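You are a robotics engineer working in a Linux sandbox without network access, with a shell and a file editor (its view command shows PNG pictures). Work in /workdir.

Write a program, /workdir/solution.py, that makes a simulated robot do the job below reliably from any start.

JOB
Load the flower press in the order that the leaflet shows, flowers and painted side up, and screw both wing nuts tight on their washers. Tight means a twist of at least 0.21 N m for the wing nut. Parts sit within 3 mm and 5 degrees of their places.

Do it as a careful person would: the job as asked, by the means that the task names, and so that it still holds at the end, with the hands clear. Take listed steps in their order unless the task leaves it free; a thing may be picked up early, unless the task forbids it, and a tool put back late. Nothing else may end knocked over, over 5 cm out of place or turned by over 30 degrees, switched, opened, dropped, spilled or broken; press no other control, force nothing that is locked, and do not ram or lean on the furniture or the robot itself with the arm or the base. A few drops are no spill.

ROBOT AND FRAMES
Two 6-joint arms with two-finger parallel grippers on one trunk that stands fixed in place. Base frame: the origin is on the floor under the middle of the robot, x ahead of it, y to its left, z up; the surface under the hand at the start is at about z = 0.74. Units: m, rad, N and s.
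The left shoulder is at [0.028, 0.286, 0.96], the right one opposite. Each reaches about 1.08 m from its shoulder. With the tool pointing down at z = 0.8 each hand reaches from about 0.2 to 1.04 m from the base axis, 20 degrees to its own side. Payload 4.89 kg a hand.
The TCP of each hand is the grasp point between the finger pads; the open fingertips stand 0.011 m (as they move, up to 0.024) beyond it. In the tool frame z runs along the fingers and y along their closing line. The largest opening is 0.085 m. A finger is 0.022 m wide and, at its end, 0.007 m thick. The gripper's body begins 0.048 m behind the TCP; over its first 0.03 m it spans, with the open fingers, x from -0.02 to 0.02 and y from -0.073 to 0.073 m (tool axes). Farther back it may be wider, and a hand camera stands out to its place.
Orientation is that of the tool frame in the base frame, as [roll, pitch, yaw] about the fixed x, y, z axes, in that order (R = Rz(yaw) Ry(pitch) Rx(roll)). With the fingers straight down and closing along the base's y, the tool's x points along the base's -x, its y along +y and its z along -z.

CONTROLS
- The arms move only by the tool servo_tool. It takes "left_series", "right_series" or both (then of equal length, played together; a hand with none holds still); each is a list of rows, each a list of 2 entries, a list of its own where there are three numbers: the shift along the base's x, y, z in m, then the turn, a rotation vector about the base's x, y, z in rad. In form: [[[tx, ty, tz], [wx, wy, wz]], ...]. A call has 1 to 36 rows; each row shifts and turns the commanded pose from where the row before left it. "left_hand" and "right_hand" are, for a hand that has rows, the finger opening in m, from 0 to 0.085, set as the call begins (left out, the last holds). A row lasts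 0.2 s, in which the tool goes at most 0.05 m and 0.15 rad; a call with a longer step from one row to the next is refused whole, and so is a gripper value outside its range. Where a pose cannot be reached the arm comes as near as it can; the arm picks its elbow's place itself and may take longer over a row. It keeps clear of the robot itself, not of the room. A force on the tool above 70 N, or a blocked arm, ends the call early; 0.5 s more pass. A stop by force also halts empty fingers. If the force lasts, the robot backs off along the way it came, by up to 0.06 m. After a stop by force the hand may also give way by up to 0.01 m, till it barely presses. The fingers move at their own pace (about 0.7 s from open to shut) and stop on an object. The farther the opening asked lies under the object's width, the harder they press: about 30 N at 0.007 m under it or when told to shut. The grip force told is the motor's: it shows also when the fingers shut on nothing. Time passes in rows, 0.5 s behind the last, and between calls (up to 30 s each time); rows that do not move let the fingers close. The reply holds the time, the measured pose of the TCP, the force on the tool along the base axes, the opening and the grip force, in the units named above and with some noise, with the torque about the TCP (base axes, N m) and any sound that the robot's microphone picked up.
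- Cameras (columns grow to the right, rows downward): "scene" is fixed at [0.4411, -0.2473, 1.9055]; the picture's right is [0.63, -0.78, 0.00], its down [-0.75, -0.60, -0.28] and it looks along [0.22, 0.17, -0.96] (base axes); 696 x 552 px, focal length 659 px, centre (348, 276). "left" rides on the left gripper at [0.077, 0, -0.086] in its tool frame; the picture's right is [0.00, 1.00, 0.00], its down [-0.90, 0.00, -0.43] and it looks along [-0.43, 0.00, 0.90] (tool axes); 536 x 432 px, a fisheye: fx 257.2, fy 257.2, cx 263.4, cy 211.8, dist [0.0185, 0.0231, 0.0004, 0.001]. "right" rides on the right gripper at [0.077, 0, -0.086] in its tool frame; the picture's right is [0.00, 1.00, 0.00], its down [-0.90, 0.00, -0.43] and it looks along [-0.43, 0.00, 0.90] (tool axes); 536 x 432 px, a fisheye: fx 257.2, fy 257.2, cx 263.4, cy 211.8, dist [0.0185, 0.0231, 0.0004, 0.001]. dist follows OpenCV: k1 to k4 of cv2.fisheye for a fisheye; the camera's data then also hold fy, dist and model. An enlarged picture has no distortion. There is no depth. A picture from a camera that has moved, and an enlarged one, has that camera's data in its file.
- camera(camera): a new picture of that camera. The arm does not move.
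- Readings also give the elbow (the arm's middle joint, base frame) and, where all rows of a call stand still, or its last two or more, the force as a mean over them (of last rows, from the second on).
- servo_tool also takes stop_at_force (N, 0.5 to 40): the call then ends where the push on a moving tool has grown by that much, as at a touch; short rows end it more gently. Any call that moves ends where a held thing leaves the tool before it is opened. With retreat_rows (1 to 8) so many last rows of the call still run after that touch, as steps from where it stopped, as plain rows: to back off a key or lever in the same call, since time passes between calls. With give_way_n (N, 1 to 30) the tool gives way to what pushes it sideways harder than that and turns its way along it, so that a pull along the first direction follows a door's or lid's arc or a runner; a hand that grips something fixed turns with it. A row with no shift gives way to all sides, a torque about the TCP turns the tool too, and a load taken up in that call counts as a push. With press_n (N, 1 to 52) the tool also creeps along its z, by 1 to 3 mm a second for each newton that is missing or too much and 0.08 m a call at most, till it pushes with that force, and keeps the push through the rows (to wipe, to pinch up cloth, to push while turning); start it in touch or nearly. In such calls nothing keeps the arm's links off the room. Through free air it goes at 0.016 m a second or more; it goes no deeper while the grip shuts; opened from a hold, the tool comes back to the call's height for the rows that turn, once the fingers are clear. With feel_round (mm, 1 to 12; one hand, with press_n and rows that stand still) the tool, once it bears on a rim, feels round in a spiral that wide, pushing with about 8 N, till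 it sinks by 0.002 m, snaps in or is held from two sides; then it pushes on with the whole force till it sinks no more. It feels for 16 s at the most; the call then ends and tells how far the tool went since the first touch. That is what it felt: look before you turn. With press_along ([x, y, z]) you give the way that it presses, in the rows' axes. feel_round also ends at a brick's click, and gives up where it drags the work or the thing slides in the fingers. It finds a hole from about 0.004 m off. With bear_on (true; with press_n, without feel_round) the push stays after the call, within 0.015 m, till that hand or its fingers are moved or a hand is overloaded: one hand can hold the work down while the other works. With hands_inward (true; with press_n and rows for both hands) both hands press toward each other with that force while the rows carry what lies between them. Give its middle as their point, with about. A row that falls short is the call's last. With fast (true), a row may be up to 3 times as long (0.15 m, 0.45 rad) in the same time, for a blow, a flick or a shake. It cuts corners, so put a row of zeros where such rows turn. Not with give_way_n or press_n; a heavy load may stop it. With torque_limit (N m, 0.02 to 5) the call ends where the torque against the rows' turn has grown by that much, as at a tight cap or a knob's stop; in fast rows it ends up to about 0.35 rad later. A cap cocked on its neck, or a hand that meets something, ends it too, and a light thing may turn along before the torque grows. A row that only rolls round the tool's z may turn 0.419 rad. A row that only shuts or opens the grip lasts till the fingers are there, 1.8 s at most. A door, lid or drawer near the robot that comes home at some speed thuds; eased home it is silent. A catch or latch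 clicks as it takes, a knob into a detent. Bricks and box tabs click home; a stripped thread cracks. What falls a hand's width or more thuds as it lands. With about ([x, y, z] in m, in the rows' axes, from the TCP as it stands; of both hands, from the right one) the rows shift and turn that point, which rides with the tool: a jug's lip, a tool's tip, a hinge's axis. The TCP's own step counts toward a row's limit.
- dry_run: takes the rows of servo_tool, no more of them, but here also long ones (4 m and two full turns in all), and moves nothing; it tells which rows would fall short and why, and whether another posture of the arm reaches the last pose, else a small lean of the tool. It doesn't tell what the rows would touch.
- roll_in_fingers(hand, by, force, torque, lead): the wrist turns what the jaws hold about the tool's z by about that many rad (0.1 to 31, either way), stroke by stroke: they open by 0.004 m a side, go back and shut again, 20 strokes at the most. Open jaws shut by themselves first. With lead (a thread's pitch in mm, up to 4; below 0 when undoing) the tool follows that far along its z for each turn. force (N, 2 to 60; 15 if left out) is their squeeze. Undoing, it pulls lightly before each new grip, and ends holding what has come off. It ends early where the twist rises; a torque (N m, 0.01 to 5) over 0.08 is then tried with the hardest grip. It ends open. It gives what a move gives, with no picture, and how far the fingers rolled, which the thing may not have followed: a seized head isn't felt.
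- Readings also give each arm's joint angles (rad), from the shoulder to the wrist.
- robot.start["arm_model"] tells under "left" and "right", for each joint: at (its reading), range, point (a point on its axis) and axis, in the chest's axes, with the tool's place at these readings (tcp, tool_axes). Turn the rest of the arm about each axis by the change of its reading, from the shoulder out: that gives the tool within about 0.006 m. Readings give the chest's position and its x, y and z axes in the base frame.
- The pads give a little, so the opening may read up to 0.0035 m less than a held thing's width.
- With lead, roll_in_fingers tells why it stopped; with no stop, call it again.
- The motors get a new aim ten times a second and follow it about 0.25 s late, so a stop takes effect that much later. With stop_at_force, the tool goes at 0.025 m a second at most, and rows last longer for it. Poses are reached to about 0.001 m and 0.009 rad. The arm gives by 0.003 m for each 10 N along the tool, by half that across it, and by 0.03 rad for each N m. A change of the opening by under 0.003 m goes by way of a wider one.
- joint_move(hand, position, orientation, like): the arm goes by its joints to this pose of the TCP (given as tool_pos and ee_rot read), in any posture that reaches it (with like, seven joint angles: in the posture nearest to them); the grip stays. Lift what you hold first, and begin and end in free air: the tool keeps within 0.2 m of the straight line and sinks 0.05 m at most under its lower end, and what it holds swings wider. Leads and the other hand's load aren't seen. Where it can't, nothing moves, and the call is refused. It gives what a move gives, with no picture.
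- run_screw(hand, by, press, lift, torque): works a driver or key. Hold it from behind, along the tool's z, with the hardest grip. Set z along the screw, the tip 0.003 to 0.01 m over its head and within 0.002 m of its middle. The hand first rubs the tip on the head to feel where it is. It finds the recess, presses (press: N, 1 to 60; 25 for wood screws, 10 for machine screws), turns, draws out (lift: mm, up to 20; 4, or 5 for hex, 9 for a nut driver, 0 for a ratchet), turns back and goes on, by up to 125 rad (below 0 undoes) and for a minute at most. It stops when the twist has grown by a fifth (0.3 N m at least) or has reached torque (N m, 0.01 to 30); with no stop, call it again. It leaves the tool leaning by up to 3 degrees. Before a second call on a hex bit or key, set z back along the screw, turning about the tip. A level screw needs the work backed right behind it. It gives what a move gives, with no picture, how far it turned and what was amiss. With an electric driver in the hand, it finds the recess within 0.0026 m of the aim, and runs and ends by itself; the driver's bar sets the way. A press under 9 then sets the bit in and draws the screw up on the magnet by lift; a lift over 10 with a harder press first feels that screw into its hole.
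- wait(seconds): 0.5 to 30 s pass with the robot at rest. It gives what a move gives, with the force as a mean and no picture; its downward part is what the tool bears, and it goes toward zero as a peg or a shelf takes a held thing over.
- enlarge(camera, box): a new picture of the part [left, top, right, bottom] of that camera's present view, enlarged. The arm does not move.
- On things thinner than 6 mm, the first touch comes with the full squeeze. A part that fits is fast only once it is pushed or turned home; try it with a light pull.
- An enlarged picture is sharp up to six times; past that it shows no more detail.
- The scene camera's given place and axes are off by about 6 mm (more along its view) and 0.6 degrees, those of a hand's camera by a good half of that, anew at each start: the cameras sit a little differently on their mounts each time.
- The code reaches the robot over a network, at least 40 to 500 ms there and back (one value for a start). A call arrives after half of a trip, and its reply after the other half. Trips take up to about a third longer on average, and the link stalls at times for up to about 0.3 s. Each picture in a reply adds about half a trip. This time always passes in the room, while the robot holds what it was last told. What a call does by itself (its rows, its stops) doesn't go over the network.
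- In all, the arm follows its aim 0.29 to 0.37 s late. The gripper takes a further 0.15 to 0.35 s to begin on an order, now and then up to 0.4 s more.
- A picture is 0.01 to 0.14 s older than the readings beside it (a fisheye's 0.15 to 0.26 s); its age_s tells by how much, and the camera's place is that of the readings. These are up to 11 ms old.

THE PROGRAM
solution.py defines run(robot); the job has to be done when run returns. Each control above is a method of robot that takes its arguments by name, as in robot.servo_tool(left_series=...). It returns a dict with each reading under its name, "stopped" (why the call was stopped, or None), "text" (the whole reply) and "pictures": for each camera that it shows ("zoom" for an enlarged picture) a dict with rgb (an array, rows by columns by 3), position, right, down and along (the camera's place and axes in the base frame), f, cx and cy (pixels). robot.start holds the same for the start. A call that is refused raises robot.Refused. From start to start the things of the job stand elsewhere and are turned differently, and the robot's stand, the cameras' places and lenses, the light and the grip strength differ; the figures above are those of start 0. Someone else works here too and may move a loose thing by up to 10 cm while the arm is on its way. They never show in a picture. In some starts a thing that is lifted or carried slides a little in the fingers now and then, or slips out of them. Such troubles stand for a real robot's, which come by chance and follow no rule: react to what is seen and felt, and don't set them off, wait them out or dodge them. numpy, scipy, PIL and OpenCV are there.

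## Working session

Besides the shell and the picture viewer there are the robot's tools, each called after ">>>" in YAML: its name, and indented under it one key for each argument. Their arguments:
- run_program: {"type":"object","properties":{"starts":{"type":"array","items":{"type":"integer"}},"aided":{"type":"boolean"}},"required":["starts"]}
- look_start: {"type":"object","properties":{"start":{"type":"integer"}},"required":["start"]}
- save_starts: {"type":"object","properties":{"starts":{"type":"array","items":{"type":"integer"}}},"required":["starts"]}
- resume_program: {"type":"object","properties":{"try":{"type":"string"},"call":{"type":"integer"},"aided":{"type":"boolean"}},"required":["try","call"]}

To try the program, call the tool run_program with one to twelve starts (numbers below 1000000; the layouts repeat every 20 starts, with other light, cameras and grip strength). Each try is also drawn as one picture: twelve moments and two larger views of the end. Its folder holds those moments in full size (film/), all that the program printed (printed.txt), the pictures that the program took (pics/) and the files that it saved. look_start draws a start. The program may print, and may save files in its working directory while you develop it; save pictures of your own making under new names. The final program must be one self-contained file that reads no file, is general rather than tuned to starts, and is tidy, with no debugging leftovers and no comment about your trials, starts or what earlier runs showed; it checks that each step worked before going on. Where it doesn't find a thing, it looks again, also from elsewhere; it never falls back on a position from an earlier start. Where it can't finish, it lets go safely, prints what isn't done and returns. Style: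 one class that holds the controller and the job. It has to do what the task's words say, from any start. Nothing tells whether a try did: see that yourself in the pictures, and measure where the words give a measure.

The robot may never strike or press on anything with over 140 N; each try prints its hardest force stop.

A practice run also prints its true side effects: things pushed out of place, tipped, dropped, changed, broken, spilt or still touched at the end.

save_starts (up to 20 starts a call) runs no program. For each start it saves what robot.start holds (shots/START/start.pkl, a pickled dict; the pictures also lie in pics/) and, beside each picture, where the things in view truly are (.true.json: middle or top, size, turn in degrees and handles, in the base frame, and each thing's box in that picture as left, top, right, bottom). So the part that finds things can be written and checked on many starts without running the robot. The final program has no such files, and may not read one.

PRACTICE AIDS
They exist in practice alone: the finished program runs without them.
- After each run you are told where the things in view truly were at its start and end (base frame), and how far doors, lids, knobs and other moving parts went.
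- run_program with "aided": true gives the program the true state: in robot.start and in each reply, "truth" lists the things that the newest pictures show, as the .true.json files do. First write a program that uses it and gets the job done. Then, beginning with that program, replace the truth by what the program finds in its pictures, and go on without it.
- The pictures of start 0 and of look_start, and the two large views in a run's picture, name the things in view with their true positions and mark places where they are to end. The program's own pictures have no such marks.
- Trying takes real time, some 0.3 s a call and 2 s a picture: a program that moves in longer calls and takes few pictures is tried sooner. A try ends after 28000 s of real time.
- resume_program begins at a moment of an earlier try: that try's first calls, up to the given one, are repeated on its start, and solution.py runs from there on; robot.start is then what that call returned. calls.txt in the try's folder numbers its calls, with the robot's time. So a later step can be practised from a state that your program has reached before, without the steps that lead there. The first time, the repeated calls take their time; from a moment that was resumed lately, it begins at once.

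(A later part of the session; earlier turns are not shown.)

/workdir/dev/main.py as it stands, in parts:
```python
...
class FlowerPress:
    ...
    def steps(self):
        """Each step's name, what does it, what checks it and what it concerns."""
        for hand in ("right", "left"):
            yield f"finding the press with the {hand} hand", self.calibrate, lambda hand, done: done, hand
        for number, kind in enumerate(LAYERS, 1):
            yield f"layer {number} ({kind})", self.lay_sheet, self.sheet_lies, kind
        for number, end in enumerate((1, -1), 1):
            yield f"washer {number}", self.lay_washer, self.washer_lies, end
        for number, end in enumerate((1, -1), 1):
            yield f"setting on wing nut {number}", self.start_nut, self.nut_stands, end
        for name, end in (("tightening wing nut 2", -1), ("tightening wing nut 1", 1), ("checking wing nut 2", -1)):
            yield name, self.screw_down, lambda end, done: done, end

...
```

>>> run_program:
  starts: [120,121,123,124,125,127,128,130,131,133,137,138]
  aided: true

```text
start 120: the program ran to its end; ended at 875 s after 576 calls; force stops 0; side effects: none; picture: runs/030_start120/film.png
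truly, at the start (base frame, m): flower press base middle [0.777, -0.057, 0.77], turned 37.0 degrees; corrugated spacer middle [0.726, 0.104, 0.764], turned -3.0 degrees; flower blotter middle [0.73, 0.182, 0.763], turned -3.0 degrees; pink blotter middle [0.719, -0.217, 0.763], turned -2.0 degrees; corrugated spacer middle [0.716, -0.295, 0.764], turned -2.0 degrees; flower blotter middle [0.71, -0.45, 0.763], turned -2.0 degrees; pink blotter middle [0.739, 0.338, 0.763], turned -3.0 degrees; corrugated spacer middle [0.735, 0.26, 0.764], turned -3.0 degrees; press top board middle [0.713, -0.373, 0.767], turned -2.0 degrees; washer middle [0.609, 0.128, 0.762], turned -93.0 degrees; washer middle [0.6, -0.229, 0.762], turned -92.0 degrees; wing nut middle [0.741, 0.455, 0.749], turned -106.0 degrees; wing nut middle [0.768, -0.567, 0.749], turned -155.0 degrees; blotter tray middle [0.711, 0.222, 0.753], turned -93.0 degrees; spacer tray middle [0.692, -0.333, 0.753], turned -92.0 degrees; flower press leaflet middle [1.0, -0.016, 0.873], turned -88.0 degrees
truly, at the end (base frame, m): flower press base middle [0.776, -0.051, 0.77], turned 38.0 degrees; corrugated spacer middle [0.776, -0.052, 0.767], turned 38.0 degrees; flower blotter middle [0.777, -0.051, 0.762], turned 38.0 degrees; pink blotter middle [0.776, -0.052, 0.771], turned 38.0 degrees; corrugated spacer middle [0.777, -0.052, 0.774], turned 38.0 degrees; flower blotter middle [0.776, -0.052, 0.77], turned 38.0 degrees; pink blotter middle [0.776, -0.052, 0.764], turned 38.0 degrees; corrugated spacer middle [0.776, -0.051, 0.759], turned 39.0 degrees; press top board middle [0.777, -0.052, 0.781], turned 38.0 degrees; washer middle [0.695, -0.042, 0.741], turned -102.0 degrees; washer middle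 [0.832, -0.008, 0.786], turned -95.0 degrees; wing nut middle [0.741, 0.455, 0.749], turned -106.0 degrees; wing nut middle [0.757, -0.266, 0.753], turned -172.0 degrees; spacer tray middle [0.692, -0.333, 0.753], turned -92.0 degrees; flower press leaflet middle [1.0, -0.016, 0.873], turned -88.0 degrees; blotter tray middle [0.711, 0.222, 0.753], turned -93.0 degrees

start 121: the program ran to its end; ended at 1003 s after 592 calls; force stops 0; side effects: none; picture: runs/030_start121/film.png
truly, at the start (base frame, m): flower press base middle [0.622, -0.094, 0.77], turned 161.0 degrees; corrugated spacer middle [0.655, 0.136, 0.764], turned 20.0 degrees; flower blotter middle [0.628, 0.209, 0.763], turned 20.0 degrees; pink blotter middle [0.661, -0.268, 0.763], turned -15.0 degrees; corrugated spacer middle [0.641, -0.344, 0.764], turned -15.0 degrees; flower blotter middle [0.601, -0.494, 0.763], turned -15.0 degrees; pink blotter middle [0.575, 0.356, 0.763], turned 20.0 degrees; corrugated spacer middle [0.602, 0.283, 0.764], turned 20.0 degrees; press top board middle [0.621, -0.419, 0.766], turned -15.0 degrees; washer middle [0.539, 0.112, 0.762], turned -70.0 degrees; washer middle [0.543, -0.254, 0.762], turned -105.0 degrees; wing nut middle [0.484, 0.238, 0.757], turned 89.0 degrees; wing nut middle [0.481, -0.444, 0.757], turned 147.0 degrees; spacer tray middle [0.61, -0.376, 0.753], turned -105.0 degrees; blotter tray middle [0.594, 0.239, 0.753], turned -70.0 degrees; flower press leaflet middle [0.909, -0.164, 0.873], turned -84.0 degrees
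truly, at the end (base frame, m): flower press base middle [0.623, -0.094, 0.77], turned 161.0 degrees; corrugated spacer middle [0.624, -0.094, 0.767], turned -19.0 degrees; flower blotter middle [0.623, -0.094, 0.762], turned -19.0 degrees; pink blotter middle [0.623, -0.095, 0.771], turned -19.0 degrees; corrugated spacer middle [0.622, -0.094, 0.774], turned -19.0 degrees; flower blotter middle [0.624, -0.094, 0.77], turned -19.0 degrees; pink blotter middle [0.623, -0.094, 0.764], turned -19.0 degrees; corrugated spacer middle [0.623, -0.094, 0.759], turned -19.0 degrees; press top board middle [0.622, -0.093, 0.781], turned -19.0 degrees; washer middle [0.539, 0.112, 0.762], turned -70.0 degrees; washer middle [0.626, -0.183, 0.741], turned -91.0 degrees; wing nut middle [0.557, -0.071, 0.802], turned 86.0 degrees; wing nut middle [0.689, -0.116, 0.802], turned -150.0 degrees; blotter tray middle [0.594, 0.239, 0.753], turned -70.0 degrees; spacer tray middle [0.61, -0.376, 0.753], turned -105.0 degrees; flower press leaflet middle [0.909, -0.164, 0.873], turned -84.0 degrees

start 123: the program ran to its end; ended at 644 s after 414 calls; force stops 0; side effects: none; picture: runs/030_start123/film.png
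truly, at the start (base frame, m): flower press base middle [0.71, -0.023, 0.77], turned 156.0 degrees; corrugated spacer middle [0.672, 0.15, 0.764], turned 7.0 degrees; flower blotter middle [0.662, 0.228, 0.763], turned 7.0 degrees; pink blotter middle [0.71, -0.253, 0.763], turned -19.0 degrees; corrugated spacer middle [0.685, -0.326, 0.764], turned -19.0 degrees; flower blotter middle [0.635, -0.474, 0.763], turned -19.0 degrees; pink blotter middle [0.643, 0.382, 0.763], turned 7.0 degrees; corrugated spacer middle [0.653, 0.305, 0.764], turned 7.0 degrees; press top board middle [0.66, -0.4, 0.767], turned -19.0 degrees; washer middle [0.553, 0.153, 0.762], turned -83.0 degrees; washer middle [0.593, -0.231, 0.762], turned -109.0 degrees; wing nut middle [0.543, -0.093, 0.749], turned -100.0 degrees; wing nut middle [0.515, 0.05, 0.749], turned -170.0 degrees; blotter tray middle [0.636, 0.264, 0.753], turned -83.0 degrees; spacer tray middle [0.652, -0.356, 0.753], turned -109.0 degrees; flower press leaflet middle [0.959, -0.136, 0.873], turned -89.0 degrees
truly, at the end (base frame, m): flower press base middle [0.709, -0.025, 0.77], turned 157.0 degrees; corrugated spacer middle [0.709, -0.024, 0.767], turned -23.0 degrees; flower blotter middle [0.709, -0.024, 0.762], turned -23.0 degrees; pink blotter middle [0.709, -0.025, 0.771], turned -23.0 degrees; corrugated spacer middle [0.708, -0.025, 0.774], turned -23.0 degrees; flower blotter middle [0.709, -0.024, 0.77], turned -23.0 degrees; pink blotter middle [0.709, -0.024, 0.764], turned -23.0 degrees; corrugated spacer middle [0.709, -0.025, 0.759], turned -23.0 degrees; press top board middle [0.71, -0.024, 0.781], turned -23.0 degrees; washer middle [0.645, 0.002, 0.786], turned -80.0 degrees; washer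 middle [0.773, -0.053, 0.786], turned -108.0 degrees; wing nut middle [0.645, 0.003, 0.802], turned 27.0 degrees; wing nut middle [0.773, -0.052, 0.802], turned -168.0 degrees; blotter tray middle [0.636, 0.264, 0.753], turned -83.0 degrees; spacer tray middle [0.652, -0.356, 0.753], turned -109.0 degrees; flower press leaflet middle [0.959, -0.136, 0.873], turned -89.0 degrees

start 124: the program ran to its end; ended at 869 s after 488 calls; force stops 0; side effects: none; picture: runs/030_start124/film.png
truly, at the start (base frame, m): flower press base middle [0.658, 0.087, 0.77], turned 165.0 degrees; corrugated spacer middle [0.664, 0.235, 0.764], turned -7.0 degrees; flower blotter middle [0.674, 0.312, 0.763], turned -7.0 degrees; pink blotter middle [0.632, -0.092, 0.763], turned 17.0 degrees; corrugated spacer middle [0.655, -0.166, 0.764], turned 17.0 degrees; flower blotter middle [0.702, -0.315, 0.763], turned 17.0 degrees; pink blotter middle [0.693, 0.467, 0.763], turned -7.0 degrees; corrugated spacer middle [0.683, 0.39, 0.764], turned -7.0 degrees; press top board middle [0.679, -0.241, 0.767], turned 17.0 degrees; washer middle [0.549, 0.266, 0.762], turned -97.0 degrees; washer middle [0.524, -0.143, 0.762], turned -73.0 degrees; wing nut middle [0.542, 0.304, 0.757], turned 143.0 degrees; wing nut middle [0.566, -0.269, 0.757], turned -37.0 degrees; blotter tray middle [0.657, 0.354, 0.753], turned -97.0 degrees; spacer tray middle [0.646, -0.21, 0.753], turned -73.0 degrees
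truly, at the end (base frame, m): flower press base middle [0.658, 0.086, 0.77], turned 165.0 degrees; corrugated spacer middle [0.659, 0.087, 0.767], turned -16.0 degrees; flower blotter middle [0.658, 0.085, 0.762], turned -15.0 degrees; pink blotter middle [0.658, 0.087, 0.771], turned -15.0 degrees; corrugated spacer middle [0.658, 0.087, 0.774], turned -16.0 degrees; flower blotter middle [0.658, 0.087, 0.77], turned -16.0 degrees; pink blotter middle [0.658, 0.086, 0.764], turned -15.0 degrees; corrugated spacer middle [0.659, 0.086, 0.759], turned -15.0 degrees; press top board middle [0.659, 0.087, 0.781], turned -15.0 degrees; washer middle [0.725, 0.068, 0.786], turned -100.0 degrees; washer middle [0.591, 0.105, 0.786], turned -71.0 degrees; wing nut middle [0.599, 0.178, 0.745], turned -117.0 degrees; wing nut middle [0.566, -0.269, 0.757], turned -37.0 degrees; blotter tray middle [0.658, 0.357, 0.753], turned -97.0 degrees; flower press leaflet middle [0.969, 0.156, 0.873], turned -88.0 degrees; spacer tray middle [0.646, -0.21, 0.753], turned -73.0 degrees

start 125: the program ran to its end; ended at 1208 s after 661 calls; force stops 0; side effects: none; picture: runs/030_start125/film.png
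truly, at the start (base frame, m): flower press base middle [0.575, -0.084, 0.77], turned -174.0 degrees; corrugated spacer middle [0.627, 0.167, 0.764], turned -3.0 degrees; flower blotter middle [0.632, 0.245, 0.763], turned -3.0 degrees; pink blotter middle [0.655, -0.245, 0.763], turned -10.0 degrees; corrugated spacer middle [0.641, -0.321, 0.764], turned -10.0 degrees; flower blotter middle [0.614, -0.475, 0.763], turned -10.0 degrees; pink blotter middle [0.641, 0.4, 0.763], turned -3.0 degrees; corrugated spacer middle [0.636, 0.323, 0.764], turned -3.0 degrees; press top board middle [0.627, -0.398, 0.767], turned -10.0 degrees; washer middle [0.51, 0.191, 0.762], turned -93.0 degrees; washer middle [0.536, -0.24, 0.762], turned -100.0 degrees; wing nut middle [0.424, 0.202, 0.749], turned 117.0 degrees; wing nut middle [0.423, -0.277, 0.749], turned 111.0 degrees; blotter tray middle [0.612, 0.285, 0.753], turned -93.0 degrees; spacer tray middle [0.613, -0.356, 0.753], turned -100.0 degrees; flower press leaflet middle [0.909, 0.028, 0.873], turned -95.0 degrees
truly, at the end (base frame, m): flower press base middle [0.575, -0.085, 0.77], turned -174.0 degrees; corrugated spacer middle [0.575, -0.085, 0.767], turned 6.0 degrees; flower blotter middle [0.574, -0.085, 0.762], turned 6.0 degrees; pink blotter middle [0.575, -0.085, 0.771], turned 6.0 degrees; corrugated spacer middle [0.575, -0.085, 0.774], turned 6.0 degrees; flower blotter middle [0.575, -0.085, 0.77], turned 6.0 degrees; pink blotter middle [0.574, -0.085, 0.764], turned 6.0 degrees; corrugated spacer middle [0.574, -0.085, 0.759], turned 6.0 degrees; press top board middle [0.574, -0.085, 0.781], turned 7.0 degrees; washer middle [0.509, 0.103, 0.741], turned -98.0 degrees; washer middle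 [0.645, -0.077, 0.786], turned -111.0 degrees; wing nut middle [0.504, 0.161, 0.754], turned 87.0 degrees; wing nut middle [0.423, -0.277, 0.749], turned 111.0 degrees; spacer tray middle [0.613, -0.356, 0.753], turned -100.0 degrees; blotter tray middle [0.611, 0.284, 0.753], turned -94.0 degrees; flower press leaflet middle [0.909, 0.028, 0.873], turned -95.0 degrees

start 127: the program ran to its end; ended at 862 s after 541 calls; force stops 0; side effects: none; picture: runs/030_start127/film.png
truly, at the start (base frame, m): flower press base middle [0.651, 0.041, 0.77], turned 36.0 degrees; corrugated spacer middle [0.642, 0.217, 0.764], turned -1.0 degrees; flower blotter middle [0.644, 0.295, 0.763], turned -1.0 degrees; pink blotter middle [0.661, -0.221, 0.763], turned 2.0 degrees; corrugated spacer middle [0.663, -0.299, 0.764], turned 2.0 degrees; flower blotter middle [0.667, -0.455, 0.763], turned 2.0 degrees; pink blotter middle [0.647, 0.451, 0.763], turned -1.0 degrees; corrugated spacer middle [0.646, 0.373, 0.764], turned -1.0 degrees; press top board middle [0.665, -0.377, 0.767], turned 2.0 degrees; washer middle [0.525, 0.236, 0.762], turned -91.0 degrees; washer middle [0.543, -0.241, 0.762], turned -88.0 degrees; wing nut middle [0.442, 0.333, 0.749], turned 151.0 degrees; wing nut middle [0.456, -0.027, 0.749], turned 137.0 degrees; blotter tray middle [0.623, 0.334, 0.753], turned -91.0 degrees; spacer tray middle [0.642, -0.338, 0.753], turned -88.0 degrees
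truly, at the end (base frame, m): flower press base middle [0.652, 0.042, 0.77], turned 37.0 degrees; corrugated spacer middle [0.651, 0.042, 0.767], turned 37.0 degrees; flower blotter middle [0.652, 0.042, 0.762], turned 37.0 degrees; pink blotter middle [0.652, 0.042, 0.771], turned 37.0 degrees; corrugated spacer middle [0.652, 0.043, 0.774], turned 37.0 degrees; flower blotter middle [0.652, 0.043, 0.77], turned 37.0 degrees; pink blotter middle [0.653, 0.042, 0.764], turned 37.0 degrees; corrugated spacer middle [0.652, 0.043, 0.759], turned 37.0 degrees; press top board middle [0.652, 0.043, 0.781], turned 37.0 degrees; washer middle [0.708, 0.085, 0.786], turned -97.0 degrees; washer middle [0.557, -0.202, 0.749], turned 79.0 degrees; wing nut middle [0.485, 0.231, 0.75], turned 123.0 degrees; wing nut middle [0.708, 0.085, 0.802], turned 137.0 degrees; flower press leaflet middle [0.897, 0.075, 0.873], turned -91.0 degrees; spacer tray middle [0.642, -0.335, 0.753], turned -89.0 degrees; blotter tray middle [0.622, 0.336, 0.753], turned -92.0 degrees

start 128: the program ran to its end; ended at 895 s after 528 calls; force stops 0; side effects: none; picture: runs/030_start128/film.png
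truly, at the start (base frame, m): flower press base middle [0.763, 0.028, 0.77], turned -71.0 degrees; corrugated spacer middle [0.734, 0.211, 0.764], turned -5.0 degrees; flower blotter middle [0.741, 0.289, 0.763], turned -5.0 degrees; pink blotter middle [0.709, -0.14, 0.763], turned 2.0 degrees; corrugated spacer middle [0.711, -0.218, 0.764], turned 2.0 degrees; flower blotter middle [0.715, -0.374, 0.763], turned 2.0 degrees; pink blotter middle [0.754, 0.444, 0.763], turned -5.0 degrees; corrugated spacer middle [0.747, 0.367, 0.764], turned -5.0 degrees; press top board middle [0.713, -0.296, 0.766], turned 2.0 degrees; washer middle [0.618, 0.238, 0.762], turned -95.0 degrees; washer middle [0.591, -0.16, 0.762], turned -88.0 degrees; wing nut middle [0.655, -0.055, 0.749], turned -156.0 degrees; wing nut middle [0.552, -0.204, 0.749], turned 60.0 degrees; blotter tray middle [0.722, 0.329, 0.753], turned -95.0 degrees; spacer tray middle [0.69, -0.257, 0.753], turned -88.0 degrees
truly, at the end (base frame, m): flower press base middle [0.762, 0.028, 0.77], turned -71.0 degrees; corrugated spacer middle [0.762, 0.028, 0.767], turned -71.0 degrees; flower blotter middle [0.762, 0.028, 0.762], turned -72.0 degrees; pink blotter middle [0.762, 0.028, 0.771], turned -71.0 degrees; corrugated spacer middle [0.761, 0.028, 0.774], turned -72.0 degrees; flower blotter middle [0.762, 0.028, 0.77], turned -71.0 degrees; pink blotter middle [0.762, 0.029, 0.764], turned -71.0 degrees; corrugated spacer middle [0.762, 0.028, 0.759], turned -72.0 degrees; press top board middle [0.762, 0.028, 0.781], turned -71.0 degrees; washer middle [0.69, 0.152, 0.741], turned -109.0 degrees; washer middle [0.785, -0.038, 0.786], turned -87.0 degrees; wing nut middle [0.646, -0.005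, 0.745], turned -172.0 degrees; wing nut middle [0.785, -0.038, 0.802], turned 61.0 degrees; flower press leaflet middle [1.026, 0.074, 0.873], turned -90.0 degrees; blotter tray middle [0.722, 0.329, 0.753], turned -95.0 degrees; spacer tray middle [0.69, -0.257, 0.753], turned -88.0 degrees

start 130: the program ran to its end; ended at 1168 s after 771 calls; force stops 0; side effects: none; picture: runs/030_start130/film.png
truly, at the start (base frame, m): flower press base middle [0.573, -0.051, 0.77], turned -87.0 degrees; corrugated spacer middle [0.608, 0.132, 0.764], turned 8.0 degrees; flower blotter middle [0.597, 0.209, 0.763], turned 8.0 degrees; pink blotter middle [0.562, -0.213, 0.763], turned 1.0 degrees; corrugated spacer middle [0.563, -0.291, 0.764], turned 1.0 degrees; flower blotter middle [0.565, -0.447, 0.763], turned 1.0 degrees; pink blotter middle [0.574, 0.363, 0.763], turned 8.0 degrees; corrugated spacer middle [0.585, 0.286, 0.764], turned 8.0 degrees; press top board middle [0.564, -0.369, 0.767], turned 1.0 degrees; washer middle [0.489, 0.132, 0.762], turned -82.0 degrees; washer middle [0.444, -0.232, 0.762], turned -89.0 degrees; wing nut middle [0.469, -0.011, 0.749], turned -130.0 degrees; wing nut middle [0.609, -0.554, 0.749], turned 81.0 degrees; spacer tray middle [0.541, -0.33, 0.753], turned -89.0 degrees; blotter tray middle [0.569, 0.245, 0.753], turned -82.0 degrees; flower press leaflet middle [0.87, -0.01, 0.873], turned -101.0 degrees
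truly, at the end (base frame, m): flower press base middle [0.574, -0.051, 0.77], turned -89.0 degrees; corrugated spacer middle [0.575, -0.051, 0.767], turned -89.0 degrees; flower blotter middle [0.574, -0.05, 0.762], turned -89.0 degrees; pink blotter middle [0.575, -0.051, 0.771], turned -89.0 degrees; corrugated spacer middle [0.575, -0.051, 0.774], turned -89.0 degrees; flower blotter middle [0.574, -0.05, 0.77], turned -89.0 degrees; pink blotter middle [0.574, -0.051, 0.764], turned -89.0 degrees; corrugated spacer middle [0.574, -0.05, 0.759], turned -89.0 degrees; press top board middle [0.575, -0.051, 0.781], turned -89.0 degrees; washer middle [0.575, -0.121, 0.786], turned -77.0 degrees; washer middle [0.534, -0.051, 0.758], turned -87.0 degrees; wing nut middle [0.576, -0.121, 0.802], turned -134.0 degrees; wing nut middle [0.574, -0.345, 0.761], turned 75.0 degrees; spacer tray middle [0.541, -0.33, 0.753], turned -89.0 degrees; blotter tray middle [0.569, 0.245, 0.753], turned -82.0 degrees; flower press leaflet middle [0.87, -0.01, 0.873], turned -101.0 degrees

start 131: the program ran to its end; ended at 1066 s after 612 calls; force stops 0; side effects: none; picture: runs/030_start131/film.png
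truly, at the start (base frame, m): flower press base middle [0.43, -0.117, 0.77], turned -79.0 degrees; corrugated spacer middle [0.61, 0.07, 0.764], turned 10.0 degrees; flower blotter middle [0.597, 0.147, 0.763], turned 10.0 degrees; pink blotter middle [0.549, -0.344, 0.763], turned 13.0 degrees; corrugated spacer middle [0.567, -0.42, 0.764], turned 13.0 degrees; flower blotter middle [0.601, -0.572, 0.763], turned 13.0 degrees; pink blotter middle [0.571, 0.301, 0.763], turned 10.0 degrees; corrugated spacer middle [0.584, 0.224, 0.764], turned 10.0 degrees; press top board middle [0.584, -0.496, 0.767], turned 13.0 degrees; washer middle [0.491, 0.067, 0.762], turned -80.0 degrees; washer middle [0.438, -0.387, 0.762], turned -77.0 degrees; wing nut middle [0.658, -0.163, 0.749], turned 38.0 degrees; wing nut middle [0.632, -0.227, 0.749], turned -63.0 degrees; blotter tray middle [0.569, 0.182, 0.753], turned -80.0 degrees; spacer tray middle [0.554, -0.463, 0.753], turned -77.0 degrees; flower press leaflet middle [0.847, -0.191, 0.873], turned -90.0 degrees
truly, at the end (base frame, m): flower press base middle [0.429, -0.112, 0.77], turned -80.0 degrees; corrugated spacer middle [0.428, -0.113, 0.767], turned -80.0 degrees; flower blotter middle [0.429, -0.112, 0.762], turned -80.0 degrees; pink blotter middle [0.429, -0.112, 0.771], turned -80.0 degrees; corrugated spacer middle [0.428, -0.112, 0.774], turned -80.0 degrees; flower blotter middle [0.429, -0.112, 0.77], turned -80.0 degrees; pink blotter middle [0.428, -0.112, 0.764], turned -80.0 degrees; corrugated spacer middle [0.428, -0.112, 0.759], turned -80.0 degrees; press top board middle [0.43, -0.111, 0.781], turned -80.0 degrees; washer middle [0.441, -0.181, 0.786], turned -68.0 degrees; washer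 middle [0.429, -0.234, 0.741], turned -44.0 degrees; wing nut middle [0.525, -0.093, 0.745], turned 28.0 degrees; wing nut middle [0.441, -0.181, 0.802], turned -62.0 degrees; blotter tray middle [0.569, 0.182, 0.753], turned -80.0 degrees; flower press leaflet middle [0.847, -0.191, 0.873], turned -90.0 degrees; spacer tray middle [0.554, -0.463, 0.753], turned -77.0 degrees

start 133: the program ran to its end; ended at 928 s after 612 calls; force stops 0; side effects: none; picture: runs/030_start133/film.png
truly, at the start (base frame, m): flower press base middle [0.572, -0.062, 0.77], turned 31.0 degrees; corrugated spacer middle [0.713, 0.094, 0.764], turned -2.0 degrees; flower blotter middle [0.716, 0.172, 0.763], turned -2.0 degrees; pink blotter middle [0.676, -0.259, 0.763], turned 8.0 degrees; corrugated spacer middle [0.687, -0.337, 0.764], turned 8.0 degrees; flower blotter middle [0.71, -0.491, 0.763], turned 8.0 degrees; pink blotter middle [0.722, 0.328, 0.763], turned -2.0 degrees; corrugated spacer middle [0.719, 0.25, 0.764], turned -2.0 degrees; press top board middle [0.699, -0.414, 0.767], turned 8.0 degrees; washer middle [0.596, 0.115, 0.762], turned -92.0 degrees; washer middle [0.562, -0.293, 0.762], turned -82.0 degrees; wing nut middle [0.661, 0.471, 0.749], turned -152.0 degrees; wing nut middle [0.714, -0.064, 0.749], turned 52.0 degrees; blotter tray middle [0.696, 0.211, 0.753], turned -92.0 degrees; spacer tray middle [0.671, -0.378, 0.753], turned -82.0 degrees; flower press leaflet middle [0.983, -0.075, 0.873], turned -80.0 degrees
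truly, at the end (base frame, m): flower press base middle [0.571, -0.058, 0.77], turned 33.0 degrees; corrugated spacer middle [0.571, -0.058, 0.767], turned 33.0 degrees; flower blotter middle [0.571, -0.058, 0.762], turned 33.0 degrees; pink blotter middle [0.572, -0.058, 0.771], turned 33.0 degrees; corrugated spacer middle [0.571, -0.057, 0.774], turned 33.0 degrees; flower blotter middle [0.571, -0.058, 0.77], turned 33.0 degrees; pink blotter middle [0.571, -0.059, 0.764], turned 33.0 degrees; corrugated spacer middle [0.57, -0.058, 0.759], turned 33.0 degrees; press top board middle [0.571, -0.057, 0.781], turned 33.0 degrees; washer middle [0.596, 0.115, 0.762], turned -92.0 degrees; washer middle [0.628, -0.112, 0.741], turned 47.0 degrees; wing nut middle [0.512, -0.096, 0.802], turned -153.0 degrees; wing nut middle [0.63, -0.02, 0.802], turned -155.0 degrees; spacer tray middle [0.671, -0.378, 0.753], turned -82.0 degrees; blotter tray middle [0.696, 0.211, 0.753], turned -92.0 degrees

start 137: the program ran to its end; ended at 982 s after 617 calls; force stops 0; side effects: none; picture: runs/030_start137/film.png
truly, at the start (base frame, m): flower press base middle [0.676, 0.022, 0.77], turned 150.0 degrees; corrugated spacer middle [0.683, 0.202, 0.764], turned -5.0 degrees; flower blotter middle [0.689, 0.28, 0.763], turned -5.0 degrees; pink blotter middle [0.7, -0.16, 0.763], turned -5.0 degrees; corrugated spacer middle [0.693, -0.238, 0.764], turned -5.0 degrees; flower blotter middle [0.681, -0.394, 0.763], turned -5.0 degrees; pink blotter middle [0.703, 0.435, 0.763], turned -5.0 degrees; corrugated spacer middle [0.696, 0.358, 0.764], turned -5.0 degrees; press top board middle [0.687, -0.316, 0.767], turned -5.0 degrees; washer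 middle [0.566, 0.229, 0.762], turned -95.0 degrees; washer middle [0.581, -0.168, 0.762], turned -95.0 degrees; wing nut middle [0.485, 0.388, 0.749], turned 23.0 degrees; wing nut middle [0.494, -0.268, 0.749], turned 17.0 degrees; spacer tray middle [0.668, -0.275, 0.753], turned -95.0 degrees; blotter tray middle [0.671, 0.321, 0.753], turned -95.0 degrees
truly, at the end (base frame, m): flower press base middle [0.675, 0.023, 0.77], turned 151.0 degrees; corrugated spacer middle [0.675, 0.024, 0.767], turned -29.0 degrees; flower blotter middle [0.676, 0.023, 0.762], turned -29.0 degrees; pink blotter middle [0.675, 0.023, 0.771], turned -29.0 degrees; corrugated spacer middle [0.676, 0.024, 0.774], turned -29.0 degrees; flower blotter middle [0.675, 0.023, 0.77], turned -29.0 degrees; pink blotter middle [0.676, 0.023, 0.764], turned -29.0 degrees; corrugated spacer middle [0.676, 0.024, 0.759], turned -29.0 degrees; press top board middle [0.675, 0.022, 0.781], turned -29.0 degrees; washer middle [0.736, -0.011, 0.786], turned -118.0 degrees; washer middle [0.649, -0.097, 0.741], turned -107.0 degrees; wing nut middle [0.614, 0.057, 0.802], turned 24.0 degrees; wing nut middle [0.736, -0.011, 0.802], turned 17.0 degrees; blotter tray middle [0.671, 0.32, 0.753], turned -95.0 degrees; flower press leaflet middle [0.954, 0.054, 0.873], turned -88.0 degrees; spacer tray middle [0.667, -0.275, 0.753], turned -95.0 degrees

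start 138: the program ran to its end; ended at 801 s after 583 calls; force stops 0; side effects: none; picture: runs/030_start138/film.png
truly, at the start (base frame, m): flower press base middle [0.57, 0.017, 0.77], turned -94.0 degrees; corrugated spacer middle [0.57, 0.203, 0.764], turned 4.0 degrees; flower blotter middle [0.565, 0.281, 0.763], turned 4.0 degrees; pink blotter middle [0.566, -0.164, 0.763], turned 1.0 degrees; corrugated spacer middle [0.567, -0.242, 0.764], turned 1.0 degrees; flower blotter middle [0.569, -0.398, 0.763], turned 1.0 degrees; pink blotter middle [0.554, 0.436, 0.763], turned 4.0 degrees; corrugated spacer middle [0.56, 0.359, 0.764], turned 4.0 degrees; press top board middle [0.568, -0.32, 0.767], turned 1.0 degrees; washer middle [0.451, 0.212, 0.762], turned -86.0 degrees; washer middle [0.448, -0.182, 0.762], turned -89.0 degrees; wing nut middle [0.386, -0.005, 0.749], turned -130.0 degrees; wing nut middle [0.46, -0.055, 0.749], turned -170.0 degrees; spacer tray middle [0.545, -0.281, 0.753], turned -89.0 degrees; blotter tray middle [0.54, 0.318, 0.753], turned -86.0 degrees; flower press leaflet middle [0.865, -0.081, 0.873], turned -87.0 degrees
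truly, at the end (base frame, m): flower press base middle [0.571, 0.015, 0.77], turned -94.0 degrees; corrugated spacer middle [0.571, 0.015, 0.767], turned 85.0 degrees; flower blotter middle [0.571, 0.015, 0.762], turned 86.0 degrees; pink blotter middle [0.572, 0.015, 0.771], turned 86.0 degrees; corrugated spacer middle [0.571, 0.015, 0.774], turned 86.0 degrees; flower blotter middle [0.572, 0.016, 0.77], turned 85.0 degrees; pink blotter middle [0.571, 0.015, 0.764], turned 85.0 degrees; corrugated spacer middle [0.571, 0.015, 0.759], turned 86.0 degrees; press top board middle [0.572, 0.015, 0.781], turned 86.0 degrees; washer middle [0.451, 0.212, 0.762], turned -86.0 degrees; washer middle [0.533, 0.004, 0.758], turned -89.0 degrees; wing nut middle [0.577, 0.085, 0.802], turned -130.0 degrees; wing nut middle [0.566, -0.055, 0.802], turned -120.0 degrees; flower press leaflet middle [0.865, -0.081, 0.873], turned -87.0 degrees; spacer tray middle [0.545, -0.281, 0.753], turned -89.0 degrees; blotter tray middle [0.54, 0.318, 0.753], turned -86.0 degrees
```

```bash
cd /workdir; for f in runs/030_start*/log.txt; do echo "$(basename $(dirname $f)): $(grep RESULT $f | sed 's/.*RESULT //; s/setting on wing //' | tr '\n' ';')"; done; cat > dev/lg.sh <<'EOF'
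#!/bin/bash
# lg.sh run step [lines]: the log of one step from its DROP, short
awk -v n="STEP $2" 'index($0,n){p=1} p&&/RESULT/{print; exit} p' /workdir/runs/$1/log.txt | grep -v "settled\|stopped in row.*as much as was asked\|\] base \[.*support 1\|\] bolt \[" | sed 's/the commanded pose is now the.*\[/[/; s/stopped: stopped in row//; s/ [0-9]*s v/ v/; s/, 0.753\], 0.0//g' | cut -c1-150 | awk '/DROP/{p=1} p' | head -${3:-30}
EOF
dev/lg.sh 030_start121 "washer 1" 26;  dev/lg.sh 030_start127 "washer 2" 26
```

```text
030_start120: washer 1 plain OK 1 73;washer 2 dropped FAIL 10 191;nut 1 dropped FAIL 10 169;nut 2 plain FAIL 10 140;
030_start121: washer 1 dropped FAIL 10 226;washer 2 plain FAIL 10 235;nut 1 dropped OK 2 139;nut 2 plain OK 1 51;
030_start123: washer 1 dropped OK 2 76;washer 2 plain OK 1 39;nut 1 dropped OK 2 80;nut 2 dropped OK 2 134;
030_start124: washer 1 plain OK 1 53;washer 2 plain OK 1 56;nut 1 dropped FAIL 10 203;nut 2 dropped FAIL 10 185;
030_start125: washer 1 plain OK 1 47;washer 2 dropped FAIL 10 262;nut 1 dropped FAIL 10 261;nut 2 dropped FAIL 10 264;
030_start127: washer 1 dropped OK 2 76;washer 2 dropped FAIL 10 156;nut 1 plain OK 1 42;nut 2 dropped FAIL 10 229;
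030_start128: washer 1 plain OK 1 34;washer 2 dropped FAIL 10 152;nut 1 dropped OK 2 89;nut 2 dropped FAIL 9 303;
030_start130: washer 1 plain OK 2 75;washer 2 dropped FAIL 10 204;nut 1 dropped OK 2 103;nut 2 dropped FAIL 10 440;
030_start131: washer 1 dropped OK 2 80;washer 2 dropped FAIL 10 255;nut 1 dropped OK 2 87;nut 2 dropped FAIL 10 287;
030_start133: washer 1 dropped FAIL 10 182;washer 2 dropped FAIL 10 202;nut 1 dropped OK 2 109;nut 2 dropped OK 2 104;
030_start137: layer 5 (flower blotter) plain OK 5 213;washer 1 dropped OK 3 106;washer 2 dropped FAIL 10 244;nut 1 dropped OK 2 89;nut 2 plain OK 1 40;
030_start138: washer 1 dropped FAIL 10 132;washer 2 plain FAIL 10 111;nut 1 dropped OK 2 80;nut 2 dropped OK 4 140;
[226 v70] DROP 8 12 [0.6161, -0.1838, 0.8306]
[227 v70] SETBACK the part has slipped out of the fingers
[232 v72] small washer [ 0.6879 -0.1144  0.7109] -0.313 support 0.51
[234 v73] washer [([0.62, -0.18, 0.92), ([0.543, -0.257, 0.5), ([0.621, -0.093, 0.787], 0.0, 0.47), ([0.734, -0.29, 0.44)]
[236 v74] washer [([0.62, -0.18, 0.77)]
[237 v75] small washer [ 0.6199 -0.1797  0.7419] 0.0 support 1.0
[242 v78] washer [([0.62, -0.18, 0.83)]
[243 v79] small washer [ 0.6198 -0.1798  0.7416] 0.0 support 1.0
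[247 v79] take depth 0.0014 along 0.0 lean 0.0
[254 v79] tipped: short 0.0033
[255 v79] grip 0.0113 0.3 [-1.4, 0.3, 4.1] [ 8.73  0.   24.72]
[255 v79] SETBACK the part has slipped out of the fingers
[260 v81] small washer [ 0.6882 -0.1155  0.7581] -0.313 support 0.31
[262 v82] washer [([0.621, -0.181, 0.91), ([0.542, -0.258, 0.48), ([0.621, -0.093, 0.787], 0.0, 0.47)]
[264 v83] washer [([0.621, -0.18, 0.77)]
[265 v84] small washer [ 0.6208 -0.1802  0.7419] 0.0 support 1.0
[270 v87] washer [([0.621, -0.18, 0.83)]
[271 v88] small washer [ 0.6207 -0.1804  0.7416] 0.0 support 1.0
[274 v88] take depth 0.0012 along 0.0 lean 0.0
[280 v88] tipped: short 0.0033
[281 v88] grip 0.0131 0.5 [0.3, 1.0, 2.8] [ 8.05  0.   24.57]
[281 v88] SETBACK the part has slipped out of the fingers
[286 v90] small washer [ 0.6894 -0.1159  0.7921] -0.313 support 0.31
[288 v91] washer [([0.622, -0.181, 0.9), ([0.543, -0.257, 0.49), ([0.622, -0.094, 0.787], 0.0, 0.47)]
[290 v92] washer [([0.621, -0.181, 0.77)]
[291 v93] small washer [ 0.6212 -0.1809  0.7419] 0.0 support 1.0
[286 v87] DROP 6 14 [0.5518, -0.2117, 0.8288]
[287 v87] SETBACK the part has slipped out of the fingers
[292 v89] small washer [ 0.597  -0.0004  0.7095] 0.645 support 0.52
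[294 v90] washer [([0.558, -0.206, 1.04), ([0.545, -0.244, 0.55), ([0.651, 0.041, 0.787], 0.0, 0.5)]
[296 v91] washer [([0.557, -0.207, 0.98)]
[297 v92] small washer [ 0.5567 -0.2068  0.749 ] 0.0 support 1.0
[302 v95] washer [([0.557, -0.207, 0.98)]
[303 v96] small washer [ 0.5566 -0.2068  0.7492] -0.0 support 1.0
[309 v96] take depth -0.0011 along 0.0 lean 0.0
[309 v96] SETBACK the fingers cannot get round the washer
[314 v98] small washer [ 0.5962 -0.0013  0.7753] 0.645 support 0.39
[316 v99] washer [([0.557, -0.206, 1.09), ([0.543, -0.238, 0.45), ([0.744, -0.457, 0.41)]
[318 v100] washer [([0.557, -0.205, 0.98)]
[319 v101] small washer [ 0.5572 -0.2051  0.7498] -0.0 support 1.0
[324 v104] washer [([0.557, -0.205, 0.97)]
[325 v105] small washer [ 0.5571 -0.2048  0.7493] 0.0 support 1.0
[329 v105] take depth -0.001 along 0.0 lean 0.0
[329 v105] SETBACK the fingers cannot get round the washer
[334 v107] small washer [ 0.5962 -0.0011  0.7757] 0.644 support 0.38
[336 v108] washer [([0.557, -0.204, 1.1), ([0.544, -0.236, 0.48), ([0.741, -0.454, 0.44)]
[338 v109] washer [([0.557, -0.203, 1.0)]
[339 v110] small washer [ 0.5575 -0.2026  0.7493] 0.0 support 1.0
[344 v113] washer [([0.558, -0.203, 0.96)]
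[345 v114] small washer [ 0.5573 -0.2028  0.7492] 0.0 support 1.0
[347 v114] take depth -0.0077 along 0.0 lean 0.0
[347 v114] SETBACK the fingers cannot get round the washer
```

```bash
cd /workdir; for a in "120 1" "124 1" "125 1" "127 2" "128 2" "130 2" "131 2" "121 1" "123 2" "138 2"; do set -- $a; echo "== $a"; dev/lg.sh 030_start$1 "setting on wing nut $2" 400 | grep -v "\] wing nut \[\|support 0.[123]\|held\|board \[" | cut -c1-120 | head -13; done
```

```text
== 120 1
[374 v131] DROP [0.7862, -0.2955, 0.8088]
[376 v131] SETBACK the part has slipped out of the fingers
[395 v140] fallen: corner [ 0.7572 -0.2643  0.7553]
[396 v140] grip 0.026 0.7 [0.6, 0.1, 3.1] [ 9.09  0.   22.81]
[396 v140] SETBACK the part has slipped out of the fingers
[415 v149] fallen: corner [ 0.7561 -0.2625  0.7545]
[416 v149] grip 0.0258 0.0 [0.8, 0.5, 1.7] [ 9.18  0.   22.75]
[416 v149] SETBACK the part has slipped out of the fingers
[435 v158] fallen: corner [ 0.7553 -0.2626  0.7545]
[436 v158] grip 0.0266 0.2 [-0.8, 0.0, 2.2] [ 9.76  0.   22.82]
[436 v158] SETBACK the part has slipped out of the fingers
[454 v167] fallen: corner [ 0.7564 -0.2632  0.7548]
[455 v167] grip 0.0258 0.4 [-0.5, 1.0, 1.6] [ 9.    0.   22.52]
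== 124 1
[287 v91] DROP [0.6337, 0.1864, 0.8433]
[289 v91] SETBACK the part has slipped out of the fingers
[307 v100] fallen: corner [0.5971 0.1792 0.7573]
[308 v100] grip 0.0259 0.0 [0.5, 0.0, -0.5] [ 9.04  0.   22.05]
[308 v100] SETBACK the part has slipped out of the fingers
[312 v101] base [0.6585 0.0865 0.756 ] -0.2634 support 0.99 3
[327 v109] fallen: corner [0.5966 0.1793 0.7574]
[328 v109] grip 0.0258 0.3 [0.2, 0.0, 0.0] [ 8.96  0.   21.98]
[328 v109] SETBACK the part has slipped out of the fingers
[347 v118] fallen: corner [0.597  0.1802 0.757 ]
[348 v118] grip 0.0259 0.2 [1.4, -0.3, -0.6] [ 9.    0.   22.07]
[348 v118] SETBACK the part has slipped out of the fingers
[367 v127] fallen: corner [0.597  0.1812 0.7572]
== 125 1
[379 v121] DROP [0.4671, 0.1458, 0.8105]
[381 v121] SETBACK the part has slipped out of the fingers
[398 v130] TEXT left hand out of reach, approached as far as the arm can: row 23 (row 23: joint 6 at its end (1 is at th
[399 v130] TEXT left hand out of reach, approached as far as the arm can: row 1 (row 1: joint 6 at its end (1 is at the 
[400 v130] TEXT left hand out of reach, approached as far as the arm can: row 1 (row 1: joint 6 at its end (1 is at the 
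[401 v130] TEXT left hand out of reach, approached as far as the arm can: row 1 (row 1: joint 6 at its end (1 is at the 
[402 v130] TEXT left hand out of reach, approached as far as the arm can: row 1 (row 1: joint 6 at its end (1 is at the 
[403 v130] TEXT left hand out of reach, approached as far as the arm can: row 1 (row 1: joint 6 at its end (1 is at the 
[404 v130] TEXT left hand out of reach, approached as far as the arm can: row 1 (row 1: joint 6 at its end (1 is at the 
[405 v130] TEXT left hand out of reach, approached as far as the arm can: row 1 (row 1: joint 6 at its end (1 is at the 
[406 v130] TEXT left hand out of reach, approached as far as the arm can: row 1 (row 1: joint 6 at its end (1 is at the 
[407 v130] fallen: corner [0.5168 0.1679 0.761 ]
[408 v130] grip 0.0261 0.1 [0.3, -0.3, 2.6] [ 9.01  0.   23.28]
== 127 2
[444 v151] DROP [0.4894, 0.2334, 0.8091]
[446 v151] SETBACK the part has slipped out of the fingers
[462 v160] small wing nut [0.481  0.2292 0.7369] -1.442 support 0.42
[465 v160] fallen: corner [0.4888 0.2327 0.7556]
[466 v160] grip 0.0268 1.7 [2.4, -2.6, 3.8] [ 9.25  0.   24.38]
[466 v160] SETBACK the part has slipped out of the fingers
[487 v169] fallen: corner [0.4895 0.2324 0.755 ]
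[488 v169] grip 0.0266 2.6 [2.7, -2.1, 5.4] [ 9.22  0.   24.28]
[488 v169] SETBACK the part has slipped out of the fingers
[507 v178] fallen: corner [0.4876 0.2333 0.7558]
[508 v178] grip 0.0269 2.8 [3.2, -2.0, 4.6] [ 9.11  0.   24.35]
[508 v178] SETBACK the part has slipped out of the fingers
[527 v187] fallen: corner [0.4876 0.2327 0.7557]
== 128 2
== 130 2
[516 v165] DROP [0.5957, -0.3493, 0.8142]
[518 v165] SETBACK the part has slipped out of the fingers
[522 v166] base [ 0.5743 -0.0504  0.756 ] -1.5511 support 0.97 3
[528 v170] small wing nut [ 0.5748 -0.3505  0.7359] 1.506 support 0.4
[537 v174] small wing nut [ 0.5745 -0.3509  0.7384] 1.364 support 0.4
[546 v178] small wing nut [ 0.5748 -0.3494  0.752 ] 1.368 support 0.41
[567 v188] small wing nut [ 0.5741 -0.3505  0.7487] 1.504 support 0.42
[607 v208] small wing nut [ 0.5737 -0.3507  0.746 ] 1.503 support 0.43
[635 v223] SETBACK no wing nut is in sight
[639 v224] base [ 0.5743 -0.0504  0.756 ] -1.5502 support 0.97 3
[667 v237] small wing nut [ 0.5739 -0.3507  0.7541] 1.485 support 0.4
[712 v260] small wing nut [ 0.5735 -0.3499  0.7595] 1.484 support 0.43
[731 v270] small wing nut [ 0.5743 -0.3503  0.7484] 1.361 support 0.43
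== 131 2
== 121 1
[511 v164] DROP [0.5842, -0.2804, 0.8094]
[513 v164] SETBACK the part has slipped out of the fingers
[517 v165] base [ 0.6217 -0.0943  0.756 ] -0.3121 support 0.99 3
[531 v173] fallen: corner [ 0.583  -0.2817  0.749 ]
[532 v173] grip 0.0314 23.9 [-0.1, 0.0, 3.0] [ 8.9   0.   23.23]
[537 v173] set down: short 0.0199 0.0314
[542 v175] small wing nut [ 0.6423 -0.1003  0.7932] 0.517 support 0.9
[546 v175] take depth -0.0018 along 0 lean 0.0
[547 v175] grip 0.0026 35.4 [0.2, 0.0, 0.7] [-0.08  0.   26.27]
[554 v177] in: short -0.0003
[559 v179] small wing nut [ 0.6885 -0.1165  0.8013] 0.522 support 0.95
[559 v179] RESULT setting on wing nut 1 dropped OK 2 139
== 123 2
[365 v123] DROP [0.543, -0.0924, 0.809]
[367 v123] SETBACK the part has slipped out of the fingers
[386 v132] fallen: corner [ 0.5351 -0.0919  0.7413]
[387 v132] grip 0.0317 18.8 [1.2, 0.2, 2.1] [ 9.38  0.   22.89]
[392 v132] set down: short 0.0195 0.0317
[397 v134] small wing nut [ 0.6865 -0.01    0.7932] 0.462 support 0.94
[402 v134] take depth -0.0007 along 0 lean 0.0
[403 v134] grip 0.003 27.8 [1.0, -0.3, 0.9] [ 0.7  0.  25.1]
[408 v136] in: short 0.0064
[409 v136] pressed: short -0.0006 [-0.  -1.1] [-0.6, 1.3, 4.4] 
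[414 v138] small wing nut [0.6449 0.0029 0.8011] 0.487 support 0.91
[414 v138] RESULT setting on wing nut 2 dropped OK 2 134
== 138 2
[500 v182] DROP [0.4919, -0.1041, 0.8102]
[502 v182] SETBACK the part has slipped out of the fingers
[506 v183] base [0.5719 0.0156 0.756 ] 1.4906 support 0.98 3
[518 v190] base [0.5721 0.0153 0.756 ] 1.4913 support 0.98 3
[524 v193] fallen: corner [ 0.4898 -0.1439  0.7494]
[525 v193] grip 0.0266 0.1 [0.7, 0.8, 1.8] [ 8.92  0.   23.11]
[525 v193] SETBACK the part has slipped out of the fingers
[529 v194] base [0.5721 0.0156 0.756 ] 1.4904 support 0.98 3
[537 v199] base [0.5719 0.0156 0.756 ] 1.4914 support 0.98 3
[543 v202] fallen: corner [ 0.4964 -0.1455  0.7489]
[544 v202] grip 0.0326 30.0 [0.0, -0.2, 3.0] [ 9.28  0.   22.94]
[549 v202] set down: short 0.0198 0.0326
[551 v202] TEXT right hand out of reach, approached as far as the arm can: row 4 (row 4: the arm would meet the robot's 
```

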